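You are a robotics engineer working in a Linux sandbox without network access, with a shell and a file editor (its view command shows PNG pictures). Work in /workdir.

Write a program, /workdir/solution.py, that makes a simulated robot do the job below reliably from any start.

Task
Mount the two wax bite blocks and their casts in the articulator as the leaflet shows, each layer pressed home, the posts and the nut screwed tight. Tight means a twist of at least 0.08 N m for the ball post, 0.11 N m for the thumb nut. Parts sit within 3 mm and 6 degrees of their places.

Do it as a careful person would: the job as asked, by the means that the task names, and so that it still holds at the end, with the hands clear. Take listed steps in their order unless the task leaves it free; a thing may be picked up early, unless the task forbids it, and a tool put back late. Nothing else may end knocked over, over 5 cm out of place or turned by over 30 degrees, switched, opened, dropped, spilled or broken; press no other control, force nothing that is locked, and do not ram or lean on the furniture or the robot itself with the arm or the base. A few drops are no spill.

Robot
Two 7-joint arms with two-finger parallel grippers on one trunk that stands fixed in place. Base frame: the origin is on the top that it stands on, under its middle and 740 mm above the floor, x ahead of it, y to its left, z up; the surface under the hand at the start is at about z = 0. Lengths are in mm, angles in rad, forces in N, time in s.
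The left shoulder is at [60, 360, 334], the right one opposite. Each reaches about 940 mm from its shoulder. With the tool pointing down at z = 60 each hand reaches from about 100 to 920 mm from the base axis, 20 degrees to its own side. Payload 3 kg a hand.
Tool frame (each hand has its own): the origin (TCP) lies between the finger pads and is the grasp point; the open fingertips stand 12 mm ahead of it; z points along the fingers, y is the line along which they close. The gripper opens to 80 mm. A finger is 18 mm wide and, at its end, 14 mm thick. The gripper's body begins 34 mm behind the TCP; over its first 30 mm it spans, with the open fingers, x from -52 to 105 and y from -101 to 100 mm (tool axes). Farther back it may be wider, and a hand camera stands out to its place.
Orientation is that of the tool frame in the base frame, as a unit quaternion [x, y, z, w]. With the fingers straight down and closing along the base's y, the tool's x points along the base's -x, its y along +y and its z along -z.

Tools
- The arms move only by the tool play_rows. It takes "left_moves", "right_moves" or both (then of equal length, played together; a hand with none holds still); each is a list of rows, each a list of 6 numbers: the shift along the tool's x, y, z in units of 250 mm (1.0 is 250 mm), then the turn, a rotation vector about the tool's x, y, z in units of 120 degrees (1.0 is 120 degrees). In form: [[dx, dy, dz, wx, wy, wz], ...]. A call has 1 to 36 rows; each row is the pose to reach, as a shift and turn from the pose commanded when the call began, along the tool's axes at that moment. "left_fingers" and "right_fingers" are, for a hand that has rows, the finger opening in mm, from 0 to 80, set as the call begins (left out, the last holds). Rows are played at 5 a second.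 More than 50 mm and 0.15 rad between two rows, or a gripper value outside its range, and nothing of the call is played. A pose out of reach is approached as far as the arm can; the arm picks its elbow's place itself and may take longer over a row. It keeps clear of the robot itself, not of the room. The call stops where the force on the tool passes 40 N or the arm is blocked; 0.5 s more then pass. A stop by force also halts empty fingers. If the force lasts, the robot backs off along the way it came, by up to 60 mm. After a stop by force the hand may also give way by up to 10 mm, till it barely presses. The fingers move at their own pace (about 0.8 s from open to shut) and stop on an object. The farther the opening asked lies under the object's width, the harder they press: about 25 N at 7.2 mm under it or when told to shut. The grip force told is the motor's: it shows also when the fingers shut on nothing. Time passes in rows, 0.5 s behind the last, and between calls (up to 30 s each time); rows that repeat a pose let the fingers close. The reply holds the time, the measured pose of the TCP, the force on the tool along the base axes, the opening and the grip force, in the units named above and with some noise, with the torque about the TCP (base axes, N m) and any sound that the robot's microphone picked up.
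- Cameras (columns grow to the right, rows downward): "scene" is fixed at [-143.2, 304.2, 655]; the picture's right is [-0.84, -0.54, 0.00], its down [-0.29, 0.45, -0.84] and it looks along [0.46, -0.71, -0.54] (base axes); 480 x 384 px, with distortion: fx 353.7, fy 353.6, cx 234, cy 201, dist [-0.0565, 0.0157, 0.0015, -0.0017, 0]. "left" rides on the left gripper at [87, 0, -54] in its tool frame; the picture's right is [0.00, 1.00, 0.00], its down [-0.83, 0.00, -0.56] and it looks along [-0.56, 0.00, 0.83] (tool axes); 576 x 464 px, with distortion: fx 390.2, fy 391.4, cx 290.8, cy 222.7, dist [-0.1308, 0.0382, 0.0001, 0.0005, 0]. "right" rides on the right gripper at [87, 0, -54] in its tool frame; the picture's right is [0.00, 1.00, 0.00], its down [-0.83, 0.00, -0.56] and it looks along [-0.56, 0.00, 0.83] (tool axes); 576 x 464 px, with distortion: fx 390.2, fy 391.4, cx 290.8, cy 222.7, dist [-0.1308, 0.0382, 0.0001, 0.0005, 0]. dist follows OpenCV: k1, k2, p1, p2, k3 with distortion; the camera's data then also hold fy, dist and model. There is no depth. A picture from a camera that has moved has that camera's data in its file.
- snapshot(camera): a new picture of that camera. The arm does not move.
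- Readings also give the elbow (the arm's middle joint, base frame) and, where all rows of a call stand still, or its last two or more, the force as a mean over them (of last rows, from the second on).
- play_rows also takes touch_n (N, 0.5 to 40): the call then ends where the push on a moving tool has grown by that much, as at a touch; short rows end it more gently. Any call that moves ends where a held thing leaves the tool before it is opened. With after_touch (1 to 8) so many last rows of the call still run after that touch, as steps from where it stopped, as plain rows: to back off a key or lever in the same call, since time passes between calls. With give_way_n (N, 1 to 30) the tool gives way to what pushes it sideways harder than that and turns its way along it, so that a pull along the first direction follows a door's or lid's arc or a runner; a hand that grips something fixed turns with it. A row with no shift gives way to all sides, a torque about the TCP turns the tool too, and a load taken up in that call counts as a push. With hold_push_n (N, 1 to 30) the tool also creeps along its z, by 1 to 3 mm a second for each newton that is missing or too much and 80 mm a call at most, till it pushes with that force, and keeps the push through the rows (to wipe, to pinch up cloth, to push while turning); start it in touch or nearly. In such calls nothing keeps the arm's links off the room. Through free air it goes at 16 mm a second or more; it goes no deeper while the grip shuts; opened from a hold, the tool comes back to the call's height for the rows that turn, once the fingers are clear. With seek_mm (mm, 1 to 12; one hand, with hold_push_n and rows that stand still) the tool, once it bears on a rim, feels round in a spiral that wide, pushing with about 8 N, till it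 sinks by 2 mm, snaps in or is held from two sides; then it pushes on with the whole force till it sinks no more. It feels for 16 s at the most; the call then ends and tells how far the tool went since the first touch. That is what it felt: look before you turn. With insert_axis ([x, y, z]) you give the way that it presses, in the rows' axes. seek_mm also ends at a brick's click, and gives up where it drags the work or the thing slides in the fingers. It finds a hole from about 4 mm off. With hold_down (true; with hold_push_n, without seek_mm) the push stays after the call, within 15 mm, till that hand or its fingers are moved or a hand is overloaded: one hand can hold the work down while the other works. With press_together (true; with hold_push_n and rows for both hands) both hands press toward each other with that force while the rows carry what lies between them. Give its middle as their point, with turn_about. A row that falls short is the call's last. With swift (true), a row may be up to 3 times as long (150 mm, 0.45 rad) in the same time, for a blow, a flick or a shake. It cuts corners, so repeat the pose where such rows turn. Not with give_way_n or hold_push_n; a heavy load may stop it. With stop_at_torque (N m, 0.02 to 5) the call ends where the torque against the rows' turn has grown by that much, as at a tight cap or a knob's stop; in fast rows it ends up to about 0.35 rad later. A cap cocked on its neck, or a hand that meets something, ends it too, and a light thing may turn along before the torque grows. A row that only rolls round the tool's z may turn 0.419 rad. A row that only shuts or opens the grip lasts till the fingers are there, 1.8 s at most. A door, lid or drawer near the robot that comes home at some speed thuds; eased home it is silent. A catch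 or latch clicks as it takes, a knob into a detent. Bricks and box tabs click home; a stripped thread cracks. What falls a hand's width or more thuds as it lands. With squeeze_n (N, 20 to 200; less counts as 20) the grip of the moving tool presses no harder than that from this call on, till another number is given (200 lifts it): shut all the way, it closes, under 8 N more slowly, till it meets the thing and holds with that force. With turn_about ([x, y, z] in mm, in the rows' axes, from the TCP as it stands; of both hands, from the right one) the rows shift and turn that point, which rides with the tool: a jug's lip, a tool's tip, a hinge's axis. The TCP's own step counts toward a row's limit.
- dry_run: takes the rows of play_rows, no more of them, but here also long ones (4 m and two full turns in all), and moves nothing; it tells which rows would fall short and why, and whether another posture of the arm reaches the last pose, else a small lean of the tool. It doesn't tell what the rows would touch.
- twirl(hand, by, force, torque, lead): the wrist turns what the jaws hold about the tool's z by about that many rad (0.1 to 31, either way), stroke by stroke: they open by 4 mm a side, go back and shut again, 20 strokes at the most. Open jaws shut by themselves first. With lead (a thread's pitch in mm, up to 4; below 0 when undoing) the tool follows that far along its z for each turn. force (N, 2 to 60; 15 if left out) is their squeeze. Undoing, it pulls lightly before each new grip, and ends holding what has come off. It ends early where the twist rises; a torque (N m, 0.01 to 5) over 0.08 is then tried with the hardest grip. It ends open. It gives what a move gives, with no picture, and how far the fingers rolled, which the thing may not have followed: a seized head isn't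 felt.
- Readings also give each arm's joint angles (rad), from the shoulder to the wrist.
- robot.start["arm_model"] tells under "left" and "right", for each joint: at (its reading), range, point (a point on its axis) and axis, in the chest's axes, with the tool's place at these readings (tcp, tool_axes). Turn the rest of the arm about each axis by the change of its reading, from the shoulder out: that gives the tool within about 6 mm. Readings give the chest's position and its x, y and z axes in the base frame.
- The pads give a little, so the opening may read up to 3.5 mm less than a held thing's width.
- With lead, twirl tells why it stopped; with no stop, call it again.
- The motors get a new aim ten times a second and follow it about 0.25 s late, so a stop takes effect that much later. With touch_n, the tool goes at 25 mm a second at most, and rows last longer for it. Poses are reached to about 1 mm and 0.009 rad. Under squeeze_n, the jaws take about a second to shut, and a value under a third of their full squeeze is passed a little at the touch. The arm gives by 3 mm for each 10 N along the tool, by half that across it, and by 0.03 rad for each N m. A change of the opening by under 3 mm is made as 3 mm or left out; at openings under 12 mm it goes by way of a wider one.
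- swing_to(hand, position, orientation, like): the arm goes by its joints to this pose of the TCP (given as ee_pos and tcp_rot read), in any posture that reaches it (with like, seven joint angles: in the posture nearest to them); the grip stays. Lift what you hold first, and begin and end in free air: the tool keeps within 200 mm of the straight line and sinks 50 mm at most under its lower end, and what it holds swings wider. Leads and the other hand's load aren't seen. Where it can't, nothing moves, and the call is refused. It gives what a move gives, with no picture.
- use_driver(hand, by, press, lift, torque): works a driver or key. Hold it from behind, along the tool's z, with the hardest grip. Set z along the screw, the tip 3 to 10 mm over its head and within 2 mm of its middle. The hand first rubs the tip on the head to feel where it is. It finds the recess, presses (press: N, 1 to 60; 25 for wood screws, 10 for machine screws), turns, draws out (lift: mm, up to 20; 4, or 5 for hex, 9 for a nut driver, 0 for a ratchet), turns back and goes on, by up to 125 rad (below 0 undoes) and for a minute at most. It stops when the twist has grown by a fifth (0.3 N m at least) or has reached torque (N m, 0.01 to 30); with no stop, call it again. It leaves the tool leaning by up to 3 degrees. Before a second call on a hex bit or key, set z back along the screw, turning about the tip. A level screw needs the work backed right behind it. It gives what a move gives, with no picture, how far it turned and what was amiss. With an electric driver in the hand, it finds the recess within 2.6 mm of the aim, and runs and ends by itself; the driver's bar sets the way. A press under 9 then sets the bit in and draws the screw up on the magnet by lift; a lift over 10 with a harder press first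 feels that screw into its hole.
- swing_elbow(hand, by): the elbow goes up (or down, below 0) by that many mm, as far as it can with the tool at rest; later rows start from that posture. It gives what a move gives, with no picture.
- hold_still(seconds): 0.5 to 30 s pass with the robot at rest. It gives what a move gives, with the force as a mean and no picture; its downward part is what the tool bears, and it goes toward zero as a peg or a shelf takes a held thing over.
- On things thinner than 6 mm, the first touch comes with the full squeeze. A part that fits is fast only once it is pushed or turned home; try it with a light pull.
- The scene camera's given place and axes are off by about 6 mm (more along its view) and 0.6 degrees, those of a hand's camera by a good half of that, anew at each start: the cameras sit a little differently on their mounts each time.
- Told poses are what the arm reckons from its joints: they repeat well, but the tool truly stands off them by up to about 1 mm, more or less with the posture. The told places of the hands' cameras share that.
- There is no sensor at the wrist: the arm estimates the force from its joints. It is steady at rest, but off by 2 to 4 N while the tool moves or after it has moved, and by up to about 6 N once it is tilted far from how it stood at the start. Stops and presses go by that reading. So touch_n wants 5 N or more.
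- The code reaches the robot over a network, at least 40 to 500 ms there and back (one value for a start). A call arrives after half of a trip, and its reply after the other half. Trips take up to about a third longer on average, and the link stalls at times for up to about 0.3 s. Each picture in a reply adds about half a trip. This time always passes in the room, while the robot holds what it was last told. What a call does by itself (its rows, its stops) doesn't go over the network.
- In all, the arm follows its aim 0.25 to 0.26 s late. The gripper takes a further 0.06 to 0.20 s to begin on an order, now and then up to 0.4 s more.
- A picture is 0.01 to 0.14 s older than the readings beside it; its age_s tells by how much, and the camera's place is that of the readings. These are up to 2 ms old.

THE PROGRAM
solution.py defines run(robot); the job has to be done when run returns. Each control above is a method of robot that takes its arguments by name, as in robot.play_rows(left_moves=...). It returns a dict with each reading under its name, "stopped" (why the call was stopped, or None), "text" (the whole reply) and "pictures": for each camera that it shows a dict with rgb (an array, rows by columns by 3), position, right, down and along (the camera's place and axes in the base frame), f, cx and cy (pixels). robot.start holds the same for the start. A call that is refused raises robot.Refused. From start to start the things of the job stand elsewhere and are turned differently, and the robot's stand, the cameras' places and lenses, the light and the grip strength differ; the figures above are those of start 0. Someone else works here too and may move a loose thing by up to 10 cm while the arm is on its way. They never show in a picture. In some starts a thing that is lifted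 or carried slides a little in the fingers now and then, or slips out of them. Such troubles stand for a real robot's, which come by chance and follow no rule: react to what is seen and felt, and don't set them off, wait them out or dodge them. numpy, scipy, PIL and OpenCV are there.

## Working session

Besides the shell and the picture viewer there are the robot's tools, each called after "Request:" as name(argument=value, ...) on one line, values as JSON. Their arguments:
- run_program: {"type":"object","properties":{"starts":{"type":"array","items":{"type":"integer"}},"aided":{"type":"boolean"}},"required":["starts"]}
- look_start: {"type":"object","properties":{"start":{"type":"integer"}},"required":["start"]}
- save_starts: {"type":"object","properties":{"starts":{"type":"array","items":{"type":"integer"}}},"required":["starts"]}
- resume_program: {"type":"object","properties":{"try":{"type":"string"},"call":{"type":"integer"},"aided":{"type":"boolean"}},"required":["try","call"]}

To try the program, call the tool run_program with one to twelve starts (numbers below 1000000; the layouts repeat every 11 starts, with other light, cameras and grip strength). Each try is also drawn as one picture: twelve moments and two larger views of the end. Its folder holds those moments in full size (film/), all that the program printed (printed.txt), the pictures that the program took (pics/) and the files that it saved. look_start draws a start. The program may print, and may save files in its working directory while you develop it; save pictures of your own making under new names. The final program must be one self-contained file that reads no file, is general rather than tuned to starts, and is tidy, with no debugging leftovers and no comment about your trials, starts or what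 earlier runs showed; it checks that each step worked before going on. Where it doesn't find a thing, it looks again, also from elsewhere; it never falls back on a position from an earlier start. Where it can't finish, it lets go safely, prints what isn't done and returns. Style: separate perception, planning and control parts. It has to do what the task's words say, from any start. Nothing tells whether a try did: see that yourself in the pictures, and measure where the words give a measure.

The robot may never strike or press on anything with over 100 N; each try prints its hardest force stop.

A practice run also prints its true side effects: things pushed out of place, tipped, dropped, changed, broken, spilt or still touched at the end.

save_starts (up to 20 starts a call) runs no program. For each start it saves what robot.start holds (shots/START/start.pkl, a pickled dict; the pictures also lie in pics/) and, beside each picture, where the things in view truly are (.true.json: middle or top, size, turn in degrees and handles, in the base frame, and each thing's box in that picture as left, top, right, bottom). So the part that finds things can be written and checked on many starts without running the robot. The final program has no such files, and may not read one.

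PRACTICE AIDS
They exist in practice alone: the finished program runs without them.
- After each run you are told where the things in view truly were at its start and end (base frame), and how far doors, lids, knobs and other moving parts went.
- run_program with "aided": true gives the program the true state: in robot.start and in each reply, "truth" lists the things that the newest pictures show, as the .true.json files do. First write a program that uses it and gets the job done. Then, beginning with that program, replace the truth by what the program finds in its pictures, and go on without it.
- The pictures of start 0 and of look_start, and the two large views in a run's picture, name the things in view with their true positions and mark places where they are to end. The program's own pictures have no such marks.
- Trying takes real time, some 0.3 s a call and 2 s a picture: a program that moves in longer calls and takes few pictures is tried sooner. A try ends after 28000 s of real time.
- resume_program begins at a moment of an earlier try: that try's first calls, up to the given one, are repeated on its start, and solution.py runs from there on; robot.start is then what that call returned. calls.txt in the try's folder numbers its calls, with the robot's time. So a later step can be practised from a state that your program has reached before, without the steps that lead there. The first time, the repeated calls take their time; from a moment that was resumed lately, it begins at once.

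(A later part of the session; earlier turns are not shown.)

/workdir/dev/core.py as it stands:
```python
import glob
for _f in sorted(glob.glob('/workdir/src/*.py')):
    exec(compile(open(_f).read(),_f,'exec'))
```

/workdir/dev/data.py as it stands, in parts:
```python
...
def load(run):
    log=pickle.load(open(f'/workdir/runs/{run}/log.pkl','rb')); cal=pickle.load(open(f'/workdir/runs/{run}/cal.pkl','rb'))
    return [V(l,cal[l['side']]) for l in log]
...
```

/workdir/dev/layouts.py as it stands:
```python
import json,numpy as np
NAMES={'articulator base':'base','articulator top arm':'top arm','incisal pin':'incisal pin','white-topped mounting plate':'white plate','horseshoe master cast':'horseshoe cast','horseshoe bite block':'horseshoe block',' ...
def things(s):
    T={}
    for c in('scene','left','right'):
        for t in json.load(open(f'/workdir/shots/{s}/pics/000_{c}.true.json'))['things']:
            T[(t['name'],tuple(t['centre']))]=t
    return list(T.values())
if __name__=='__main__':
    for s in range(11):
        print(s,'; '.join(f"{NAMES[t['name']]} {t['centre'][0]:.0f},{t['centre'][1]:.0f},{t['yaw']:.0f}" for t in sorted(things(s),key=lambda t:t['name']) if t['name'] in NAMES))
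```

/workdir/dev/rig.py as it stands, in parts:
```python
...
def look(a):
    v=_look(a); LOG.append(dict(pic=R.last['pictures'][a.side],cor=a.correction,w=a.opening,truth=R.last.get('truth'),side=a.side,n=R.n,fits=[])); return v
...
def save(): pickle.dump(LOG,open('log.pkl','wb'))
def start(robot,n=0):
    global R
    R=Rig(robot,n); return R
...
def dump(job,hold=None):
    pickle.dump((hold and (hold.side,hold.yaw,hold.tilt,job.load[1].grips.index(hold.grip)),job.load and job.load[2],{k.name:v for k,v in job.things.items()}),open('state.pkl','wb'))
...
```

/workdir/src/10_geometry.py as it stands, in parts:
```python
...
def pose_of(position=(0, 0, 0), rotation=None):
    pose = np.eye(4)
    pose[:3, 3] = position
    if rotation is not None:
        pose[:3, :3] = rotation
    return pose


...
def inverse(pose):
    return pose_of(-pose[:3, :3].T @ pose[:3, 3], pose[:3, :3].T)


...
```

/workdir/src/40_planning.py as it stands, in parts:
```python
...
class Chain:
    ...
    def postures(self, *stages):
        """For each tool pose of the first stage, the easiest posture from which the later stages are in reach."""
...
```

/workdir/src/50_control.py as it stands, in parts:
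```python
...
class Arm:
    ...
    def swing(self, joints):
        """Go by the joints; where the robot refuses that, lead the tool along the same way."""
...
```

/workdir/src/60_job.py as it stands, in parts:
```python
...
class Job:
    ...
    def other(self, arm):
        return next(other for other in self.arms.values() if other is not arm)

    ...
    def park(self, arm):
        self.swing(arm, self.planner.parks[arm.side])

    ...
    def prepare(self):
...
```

View /tmp/a.png

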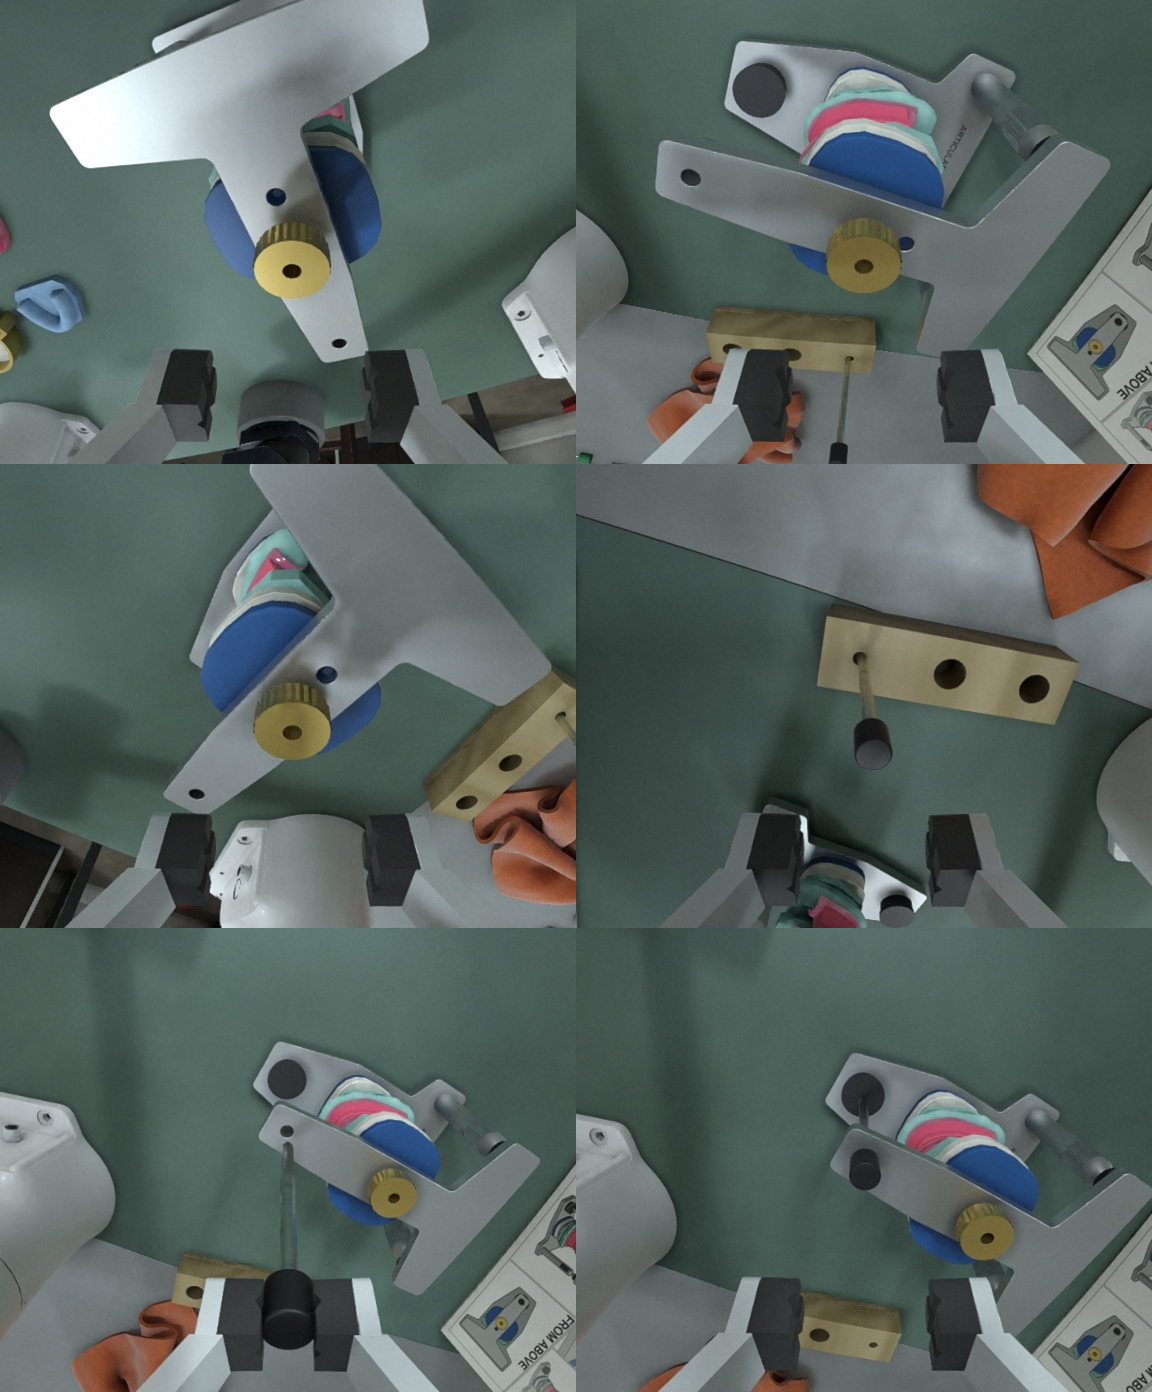

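View /workdir/runs/030_start3/film.png

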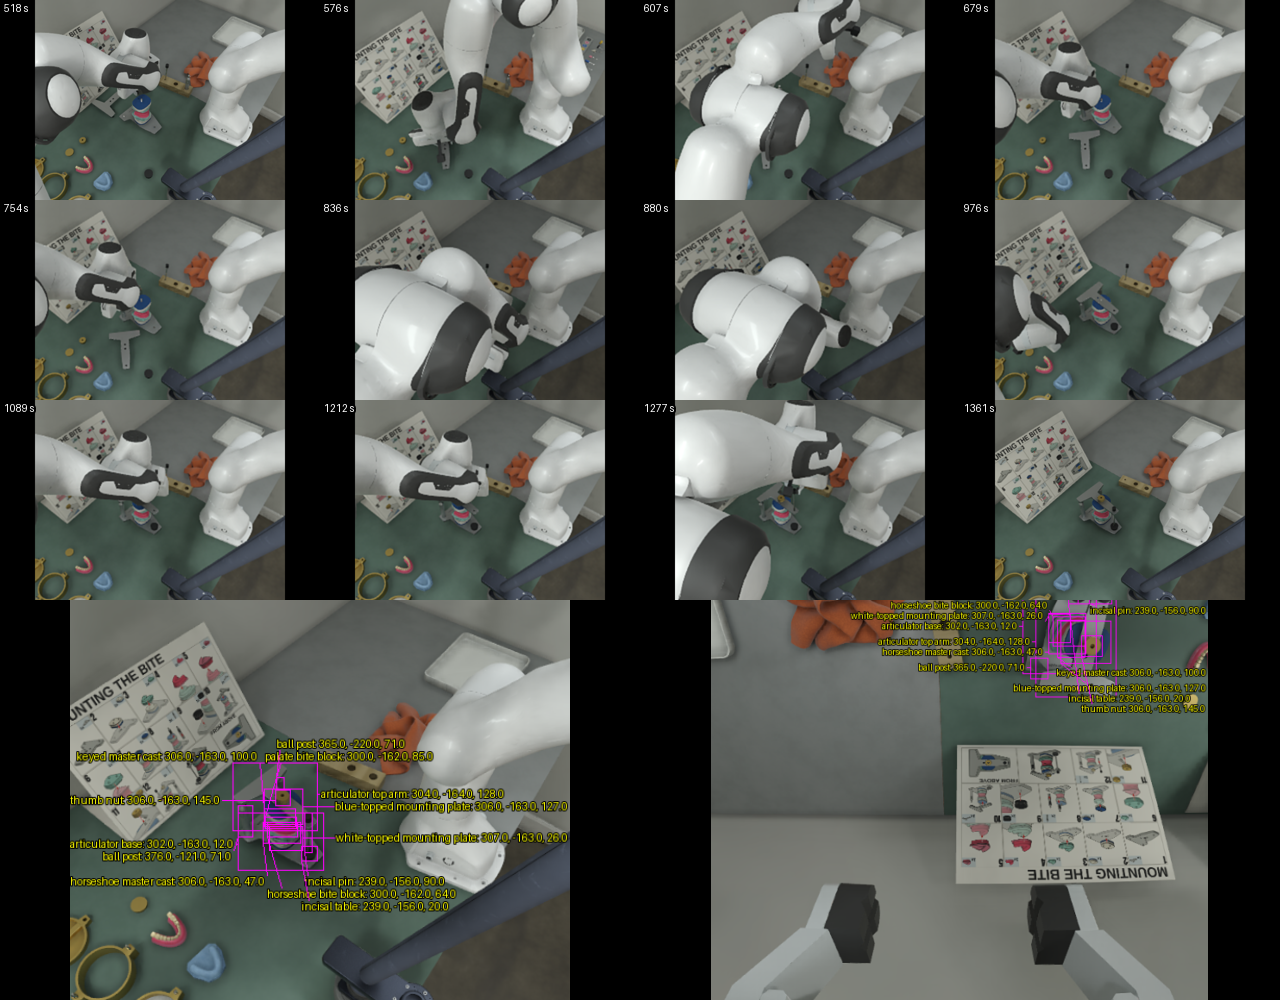

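```bash
cd /workdir && cat > /tmp/st.py <<'EOF'
import pickle,sys; sys.path.insert(0,'/workdir/dev')
from layouts import NAMES
L=pickle.load(open(f'/workdir/runs/{sys.argv[1]}/log.pkl','rb'))
for l in L:
    T={NAMES.get(t['name']):t for t in l['truth'] or []}
    print(l['n'],' | '.join(f"{k[:9]} {T[k]['centre'][0]:.0f},{T[k]['centre'][1]:.0f},{T[k]['foot_top_z'][0]:.0f} {T[k]['yaw']:.0f}/{T[k]['tilt']}" for k in('base','horseshoe cast','horseshoe block','palate block','keyed cast','blue plate','top arm','thumb nut') if k in T))
EOF
python3 /tmp/st.py 030_start3; python3 /tmp/st.py 023_start3; grep -n -B1 -A1 'twirl' runs/030_start3/calls.txt | tail -12
```

```text
251 base 302,-164,0 -96/0 | horseshoe 305,-164,33 -96/0 | horseshoe 300,-163,53 -98/0 | palate bl 300,-163,74 -99/0 | keyed cas 305,-164,87 -97/0 | blue plat 306,-164,108 -97/0 | top arm 475,-162,0 0/0 | thumb nut 430,64,0 90/0
259 base 302,-164,0 -96/0 | horseshoe 305,-164,33 -96/0 | horseshoe 300,-163,53 -98/0 | palate bl 300,-163,74 -99/0 | keyed cas 305,-164,87 -97/0 | blue plat 306,-164,108 -97/0 | top arm 267,-8,49 -135/1 | thumb nut 430,64,0 90/0
271 base 302,-164,0 -96/0 | horseshoe 305,-164,33 -96/0 | horseshoe 300,-163,53 -98/0 | palate bl 300,-163,74 -99/0 | keyed cas 305,-164,87 -97/0 | blue plat 306,-164,108 -97/0 | top arm 267,-9,0 -135/0 | thumb nut 430,64,0 90/0
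280 base 302,-164,0 -96/0 | horseshoe 305,-164,33 -96/0 | horseshoe 300,-163,53 -98/0 | palate bl 300,-163,74 -99/0 | keyed cas 305,-164,87 -97/0 | blue plat 306,-164,108 -97/0 | top arm 267,-9,0 -135/0 | thumb nut 430,64,0 90/0
290 base 302,-164,0 -96/0 | horseshoe 305,-164,33 -96/0 | horseshoe 300,-163,53 -98/0 | palate bl 300,-163,74 -99/0 | keyed cas 305,-164,87 -98/0 | blue plat 306,-164,108 -97/0 | top arm 267,-9,0 -135/0 | thumb nut 430,64,0 90/0
294 base 302,-164,0 -96/0 | horseshoe 305,-164,33 -96/0 | horseshoe 300,-163,53 -98/0 | palate bl 300,-163,74 -99/0 | keyed cas 305,-164,87 -98/0 | blue plat 306,-164,108 -97/0 | top arm 267,-9,0 -135/0 | thumb nut 430,64,0 90/0
333 base 302,-163,0 -96/0 | horseshoe 306,-163,33 -96/0 | horseshoe 300,-163,53 -98/0 | palate bl 300,-162,74 -99/0 | keyed cas 305,-163,87 -97/0 | blue plat 306,-163,108 -97/0 | top arm 267,-9,0 -135/0 | thumb nut 430,64,0 90/0
338 base 302,-163,0 -96/0 | horseshoe 306,-163,33 -96/0 | horseshoe 300,-163,53 -98/0 | palate bl 300,-162,74 -99/0 | keyed cas 305,-163,87 -97/0 | blue plat 306,-163,108 -97/0 | top arm 267,-9,0 -135/0 | thumb nut 430,64,0 90/0
352 base 302,-163,0 -96/0 | horseshoe 306,-163,33 -96/0 | horseshoe 300,-163,53 -98/0 | palate bl 300,-162,74 -99/0 | keyed cas 305,-163,87 -97/0 | blue plat 306,-163,108 -97/0 | top arm 267,-9,0 -135/0 | thumb nut 430,64,0 90/0
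368 base 302,-163,0 -96/0 | horseshoe 306,-163,33 -96/0 | horseshoe 300,-162,53 -98/0 | palate bl 300,-162,74 -99/0 | keyed cas 305,-163,87 -98/0 | blue plat 306,-163,108 -97/0 | top arm 267,-9,0 -135/0 | thumb nut 430,64,0 90/0
373 base 302,-163,0 -96/0 | horseshoe 306,-163,33 -96/0 | horseshoe 300,-162,53 -98/0 | palate bl 300,-162,74 -99/0 | keyed cas 305,-163,87 -98/0 | blue plat 306,-163,108 -97/0 | top arm 267,-9,0 -135/0 | thumb nut 430,64,0 90/0
382 base 302,-163,0 -96/0 | horseshoe 306,-163,33 -96/0 | horseshoe 300,-162,53 -98/0 | palate bl 300,-162,74 -99/0 | keyed cas 305,-163,87 -98/0 | blue plat 306,-163,108 -97/0 | top arm 303,-163,145 -97/0 | thumb nut 430,64,0 90/0
412 base 302,-163,0 -96/0 | horseshoe 306,-163,33 -96/0 | horseshoe 300,-162,53 -98/0 | palate bl 300,-162,74 -99/0 | keyed cas 305,-163,87 -97/0 | blue plat 306,-163,108 -97/0 | top arm 304,-163,119 -96/0 | thumb nut 430,64,0 90/0
416 base 302,-163,0 -96/0 | horseshoe 306,-163,33 -96/0 | horseshoe 300,-162,53 -98/0 | palate bl 300,-162,74 -99/0 | keyed cas 305,-163,87 -97/0 | blue plat 306,-163,108 -97/0 | top arm 304,-163,119 -96/0 | thumb nut 430,64,0 90/0
424 base 302,-163,0 -96/0 | horseshoe 306,-163,33 -96/0 | horseshoe 300,-162,53 -98/0 | palate bl 300,-162,74 -99/0 | keyed cas 305,-163,87 -97/0 | blue plat 306,-163,108 -97/0 | top arm 304,-163,119 -96/0 | thumb nut 305,-163,154 -26/1
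436 base 302,-163,0 -96/0 | horseshoe 306,-163,33 -96/0 | horseshoe 299,-162,53 -98/0 | palate bl 300,-162,74 -99/0 | keyed cas 305,-163,87 -97/0 | blue plat 306,-163,108 -97/0 | top arm 303,-163,119 -96/0 | thumb nut 306,-163,142 -25/0
438 base 302,-163,0 -96/0 | horseshoe 306,-163,33 -96/0 | horseshoe 299,-162,53 -98/0 | palate bl 300,-162,74 -99/0 | keyed cas 305,-163,87 -97/0 | blue plat 306,-163,108 -97/0 | top arm 303,-163,119 -96/0 | thumb nut 306,-163,142 -25/0
480 base 302,-163,0 -96/0 | horseshoe 306,-163,33 -96/0 | horseshoe 301,-162,53 -101/0 | palate bl 301,-162,74 -102/0 | keyed cas 306,-163,87 -101/0 | blue plat 307,-163,108 -100/0 | top arm 304,-164,119 -96/0 | thumb nut 307,-163,138 57/0
483 base 302,-163,0 -96/0 | horseshoe 306,-163,33 -96/0 | horseshoe 301,-162,53 -101/0 | palate bl 301,-162,74 -102/0 | keyed cas 306,-163,87 -101/0 | blue plat 307,-163,108 -100/0 | top arm 304,-164,119 -96/0 | thumb nut 307,-163,138 57/0
490 base 302,-163,0 -96/0 | horseshoe 306,-163,33 -96/0 | horseshoe 301,-162,53 -101/0 | palate bl 301,-162,74 -102/0 | keyed cas 306,-163,87 -101/0 | blue plat 307,-163,108 -100/0 | top arm 304,-164,119 -96/0 | thumb nut 307,-163,138 57/0
561 base 302,-163,0 -96/0 | horseshoe 306,-163,33 -96/0 | horseshoe 300,-162,54 -100/0 | palate bl 300,-162,74 -101/0 | keyed cas 306,-163,87 -101/0 | blue plat 306,-163,108 -100/0 | top arm 304,-164,119 -96/0 | thumb nut 306,-163,138 57/0
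102 base 301,-163,0 -96/0 | horseshoe 305,-163,33 -96/0 | horseshoe 300,-163,54 -96/0 | palate bl 212,-298,0 -100/0 | keyed cas 343,-299,0 -88/0 | blue plat 477,-305,0 -71/0 | top arm 475,-162,0 0/0
110 base 301,-163,0 -96/0 | horseshoe 305,-163,33 -96/0 | horseshoe 300,-163,54 -96/0 | palate bl 300,-163,89 -96/0 | keyed cas 343,-299,0 -88/0 | blue plat 477,-305,0 -71/0 | top arm 475,-162,0 0/0
121 base 301,-163,0 -96/0 | horseshoe 305,-163,33 -96/0 | horseshoe 300,-163,54 -96/0 | palate bl 300,-163,74 -97/0 | keyed cas 343,-299,0 -88/0 | blue plat 477,-305,0 -71/0 | top arm 475,-162,0 0/0
125 base 301,-163,0 -96/0 | horseshoe 305,-163,33 -96/0 | horseshoe 300,-163,54 -96/0 | palate bl 300,-163,74 -97/0 | keyed cas 343,-299,0 -88/0 | blue plat 477,-305,0 -71/0 | top arm 475,-162,0 0/0
133 base 301,-163,0 -96/0 | horseshoe 305,-163,33 -96/0 | horseshoe 300,-163,54 -96/0 | palate bl 300,-163,74 -97/0 | keyed cas 305,-163,103 -96/0 | blue plat 477,-305,0 -71/0 | top arm 475,-162,0 0/0
146 base 301,-163,0 -96/0 | horseshoe 305,-163,33 -96/0 | horseshoe 300,-162,53 -96/0 | palate bl 300,-162,74 -97/0 | keyed cas 305,-163,87 -96/0 | blue plat 477,-305,0 -71/0 | top arm 475,-162,0 0/0
149 base 301,-163,0 -96/0 | horseshoe 305,-163,33 -96/0 | horseshoe 300,-162,53 -96/0 | palate bl 300,-162,74 -97/0 | keyed cas 305,-163,87 -96/0 | blue plat 477,-305,0 -71/0 | top arm 475,-162,0 0/0
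156 base 301,-163,0 -96/0 | horseshoe 305,-163,33 -96/0 | horseshoe 300,-162,53 -96/0 | palate bl 300,-162,74 -97/0 | keyed cas 305,-163,87 -96/0 | blue plat 306,-164,125 -96/0 | top arm 475,-162,0 0/0
175 base 301,-163,0 -96/0 | horseshoe 305,-163,33 -96/0 | horseshoe 300,-162,53 -96/0 | palate bl 300,-162,74 -97/0 | keyed cas 305,-163,87 -96/0 | blue plat 306,-163,108 -96/0 | top arm 475,-162,0 0/0
180 base 301,-163,0 -96/0 | horseshoe 305,-163,33 -96/0 | horseshoe 300,-162,53 -96/0 | palate bl 300,-162,74 -97/0 | keyed cas 305,-163,87 -96/0 | blue plat 306,-163,108 -96/0 | top arm 475,-162,0 0/0
465:465 1167.8 s twirl
466-466 1170.9 s play_rows
467:467 1179.2 s twirl
468-468 1182.4 s play_rows
469:469 1190.5 s twirl
470-470 1193.7 s play_rows
471:471 1201.3 s twirl
472-472 1204.5 s play_rows
473:473 1212.5 s twirl
474-474 1215.6 s play_rows
475:475 1223.5 s twirl
476-476 1226.6 s play_rows
```

```bash
cd /workdir && grep -l pop runs/*/printed.txt; python3 - <<'EOF'
import pickle,json,sys; sys.path.insert(0,'dev')
from layouts import things
import numpy as np
for s in range(11):
    st=pickle.load(open(f'shots/{s}/start.pkl','rb')); print(s,st['left_ee_pos'],st['left_tcp_rot'],st['right_ee_pos'],st['right_tcp_rot'],st['chest position'],st['chest axes'][0])
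for s in (0,3):
    for t in things(s): print(s,t['name'],t['centre'],t.get('size'),t.get('yaw'),t.get('foot_top_z'))
for s in range(11): print([ (t['centre'],t['yaw']) for t in things(s) if 'leaflet' in t['name']])
EOF
```

```text
runs/008_start3/printed.txt
runs/030_start3/printed.txt
0 [578.2, -58.8, 296.4] [-0.001, 1.0, 0.001, 0.0] [69.1, -779.7, 331.7] [0.0, 1.0, 0.0, 0.0] [0.0, 0.0, 334.2] [1.0, 0.0004, 0.0]
1 [480.5, -66.9, 242.6] [0.0, 1.0, 0.0, 0.0] [442.9, -523.2, 339.1] [0.001, 1.0, 0.001, 0.0] [-0.1, 0.1, 333.9] [1.0, 0.0004, 0.0]
2 [577.1, -68.3, 321.6] [-0.001, 1.0, 0.0, 0.0] [402.8, -537.6, 253.4] [-0.001, 1.0, 0.0, 0.0] [-0.1, -0.1, 333.9] [1.0, 0.0004, 0.0]
3 [590.6, -78.7, 333.7] [0.0, 1.0, 0.0, 0.0] [385.6, -397.2, 260.1] [0.0, 1.0, 0.0, 0.0] [-0.0, -0.1, 334.1] [1.0, 0.0004, 0.0]
4 [586.8, -57.9, 310.8] [0.0, 1.0, 0.0, 0.0] [69.6, -779.7, 328.3] [-0.001, 1.0, 0.0, 0.0] [-0.1, 0.0, 333.8] [1.0, 0.0004, 0.0]
5 [593.1, -47.3, 301.3] [0.0, 1.0, 0.0, 0.0] [378.8, -555.2, 296.6] [-0.004, 1.0, -0.001, 0.0] [-0.0, 0.1, 334.0] [1.0, 0.0004, 0.0]
6 [609.6, -38.0, 274.0] [0.0, 1.0, 0.0, -0.001] [463.7, -504.0, 247.1] [-0.001, 1.0, 0.0, 0.0] [0.2, -0.1, 334.0] [1.0, 0.0004, 0.0]
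7 [578.0, -69.3, 318.3] [0.0, 1.0, 0.0, 0.0] [445.2, -477.9, 316.6] [0.001, 1.0, 0.0, -0.001] [-0.1, 0.2, 333.9] [1.0, 0.0004, 0.0]
8 [629.4, -16.5, 252.1] [-0.001, 1.0, 0.0, 0.0] [365.9, -480.1, 298.7] [-0.001, 1.0, -0.001, 0.001] [-0.2, 0.1, 334.2] [1.0, 0.0004, 0.0]
9 [511.2, -84.0, 346.6] [0.0, 1.0, -0.001, 0.0] [454.1, -495.5, 317.2] [0.001, 1.0, 0.0, 0.002] [0.0, -0.1, 334.0] [1.0, 0.0004, 0.0]
10 [553.0, -86.9, 242.8] [0.0, 1.0, 0.0, 0.0] [332.7, -501.2, 287.8] [0.0, 1.0, 0.0, 0.0] [-0.1, -0.0, 334.0] [1.0, 0.0, 0.0]
0 articulator base [262.0, -453.0, 12.0] [132.0, 170.0, 23.0] -86.0 [0.0, 23.0]
0 articulator top arm [475.0, -462.0, 9.0] [124.0, 157.0, 17.0] 0.0 [0.0, 17.0]
0 incisal pin [270.0, -672.0, 69.0] [14.0, 14.0, 127.0] -90.0 [6.0, 133.0]
0 white-topped mounting plate [184.0, -316.0, 13.0] [70.0, 58.0, 25.0] -89.0 [0.0, 25.0]
0 horseshoe master cast [315.0, -329.0, 14.0] [72.0, 70.0, 28.0] -90.0 [0.0, 28.0]
0 horseshoe bite block [400.0, -329.0, 10.0] [65.0, 51.0, 21.0] -84.0 [0.0, 21.0]
0 palate bite block [239.0, -591.0, 10.0] [65.0, 51.0, 21.0] -95.0 [0.0, 21.0]
0 keyed master cast [336.0, -592.0, 13.0] [66.0, 59.0, 26.0] -76.0 [0.0, 26.0]
0 blue-topped mounting plate [434.0, -611.0, 19.0] [70.0, 58.0, 37.0] -103.0 [0.0, 37.0]
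0 ball post [163.0, -673.0, 64.0] [18.0, 18.0, 116.0] 90.0 [6.0, 122.0]
0 ball post [218.0, -672.0, 64.0] [18.0, 18.0, 116.0] 90.0 [6.0, 122.0]
0 incisal table [155.0, -234.0, 7.0] [32.0, 32.0, 13.0] 80.0 [0.0, 13.0]
0 thumb nut [301.0, -236.0, 8.0] [26.0, 26.0, 15.0] 99.0 [0.0, 15.0]
0 flasking leaflet [642.0, 145.0, 133.0] [420.0, 193.0, 265.0] -90.0 [0.0, 265.0]
0 flask lid [490.0, -30.0, 6.0] [125.0, 96.0, 12.0] -90.0 [0.0, 12.0]
0 clamp spring [491.0, 90.0, 21.0] [17.0, 17.0, 25.0] -90.0 [8.0, 33.0]
3 articulator base [302.0, -163.0, 12.0] [132.0, 170.0, 23.0] -96.0 [0.0, 23.0]
3 articulator top arm [475.0, -162.0, 9.0] [124.0, 157.0, 17.0] 0.0 [0.0, 17.0]
3 incisal pin [346.0, -383.0, 69.0] [14.0, 14.0, 127.0] -81.0 [6.0, 133.0]
3 white-topped mounting plate [158.0, -108.0, 13.0] [70.0, 58.0, 25.0] -81.0 [0.0, 25.0]
3 horseshoe master cast [320.0, -16.0, 14.0] [72.0, 70.0, 28.0] -98.0 [0.0, 28.0]
3 horseshoe bite block [461.0, -2.0, 10.0] [65.0, 51.0, 21.0] -78.0 [0.0, 21.0]
3 palate bite block [212.0, -298.0, 10.0] [65.0, 51.0, 21.0] -100.0 [0.0, 21.0]
3 keyed master cast [343.0, -299.0, 13.0] [66.0, 59.0, 26.0] -88.0 [0.0, 26.0]
3 blue-topped mounting plate [477.0, -305.0, 19.0] [70.0, 58.0, 37.0] -71.0 [0.0, 37.0]
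3 ball post [241.0, -399.0, 64.0] [18.0, 18.0, 116.0] 99.0 [6.0, 122.0]
3 ball post [295.0, -390.0, 64.0] [18.0, 18.0, 116.0] 99.0 [6.0, 122.0]
3 incisal table [138.0, 9.0, 7.0] [32.0, 32.0, 13.0] 115.0 [0.0, 13.0]
3 thumb nut [430.0, 64.0, 8.0] [26.0, 26.0, 15.0] 90.0 [0.0, 15.0]
3 post holder [295.0, -390.0, 17.0] [44.0, 156.0, 34.0] -81.0 [0.0, 34.0]
3 bite leaflet [642.0, -160.0, 133.0] [420.0, 193.0, 265.0] -90.0 [0.0, 265.0]
3 orange towel [251.0, -583.0, 18.0] None None None
[([642.0, 145.0, 133.0], -90.0)]
[([642.0, -160.0, 133.0], -90.0)]
[([648.0, -182.0, 133.0], -89.0)]
[([642.0, -160.0, 133.0], -90.0)]
[([642.0, 145.0, 133.0], -90.0)]
[([642.0, -160.0, 133.0], -90.0)]
[([642.0, -160.0, 133.0], -90.0)]
[([647.0, -173.0, 133.0], -90.0)]
[([642.0, 145.0, 133.0], -90.0)]
[([646.0, -118.0, 133.0], -90.0)]
[([648.0, -153.0, 133.0], -90.0)]
```

```bash
cd /workdir && grep -n pop runs/008_start3/printed.txt | cut -c1-200; cat > solution.py <<'EOF'
import sys; sys.path.insert(0,'/workdir/dev')
import rig
from rig import *
def overview(x,y,z=450): return pose_of((x,y,z),np.array([[0,1,0],[1,0,0],[0,0,-1.]]))@inverse(CAMERA_MOUNT)
def run(robot):
    R=rig.start(robot,0); job=Job(R); t=time.time()
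    try:
        job.prepare()
        pickle.dump({k:a.correction for k,a in job.arms.items()},open('cal.pkl','wb'))
        for side,ys in(('right',(-640,-400,-160)),('left',(320,80,-160))):
            arm=job.arms[side]; job.park(job.other(arm))
            for y in ys:
                j,s=arm.chain.postures(overview(330,y)); job.swing(arm,j[0]); arm.look(); print(side,y,s,R.last.get('time'))
        print(time.time()-t)
    finally: rig.save()
EOF
```

```text
230:  down [ 308.9 -163.5  104.3] F [-3.8 -2.8 25.3] w 69.7 31.2 heard: pop | stops so far: 3, the hardest at 62 N
```

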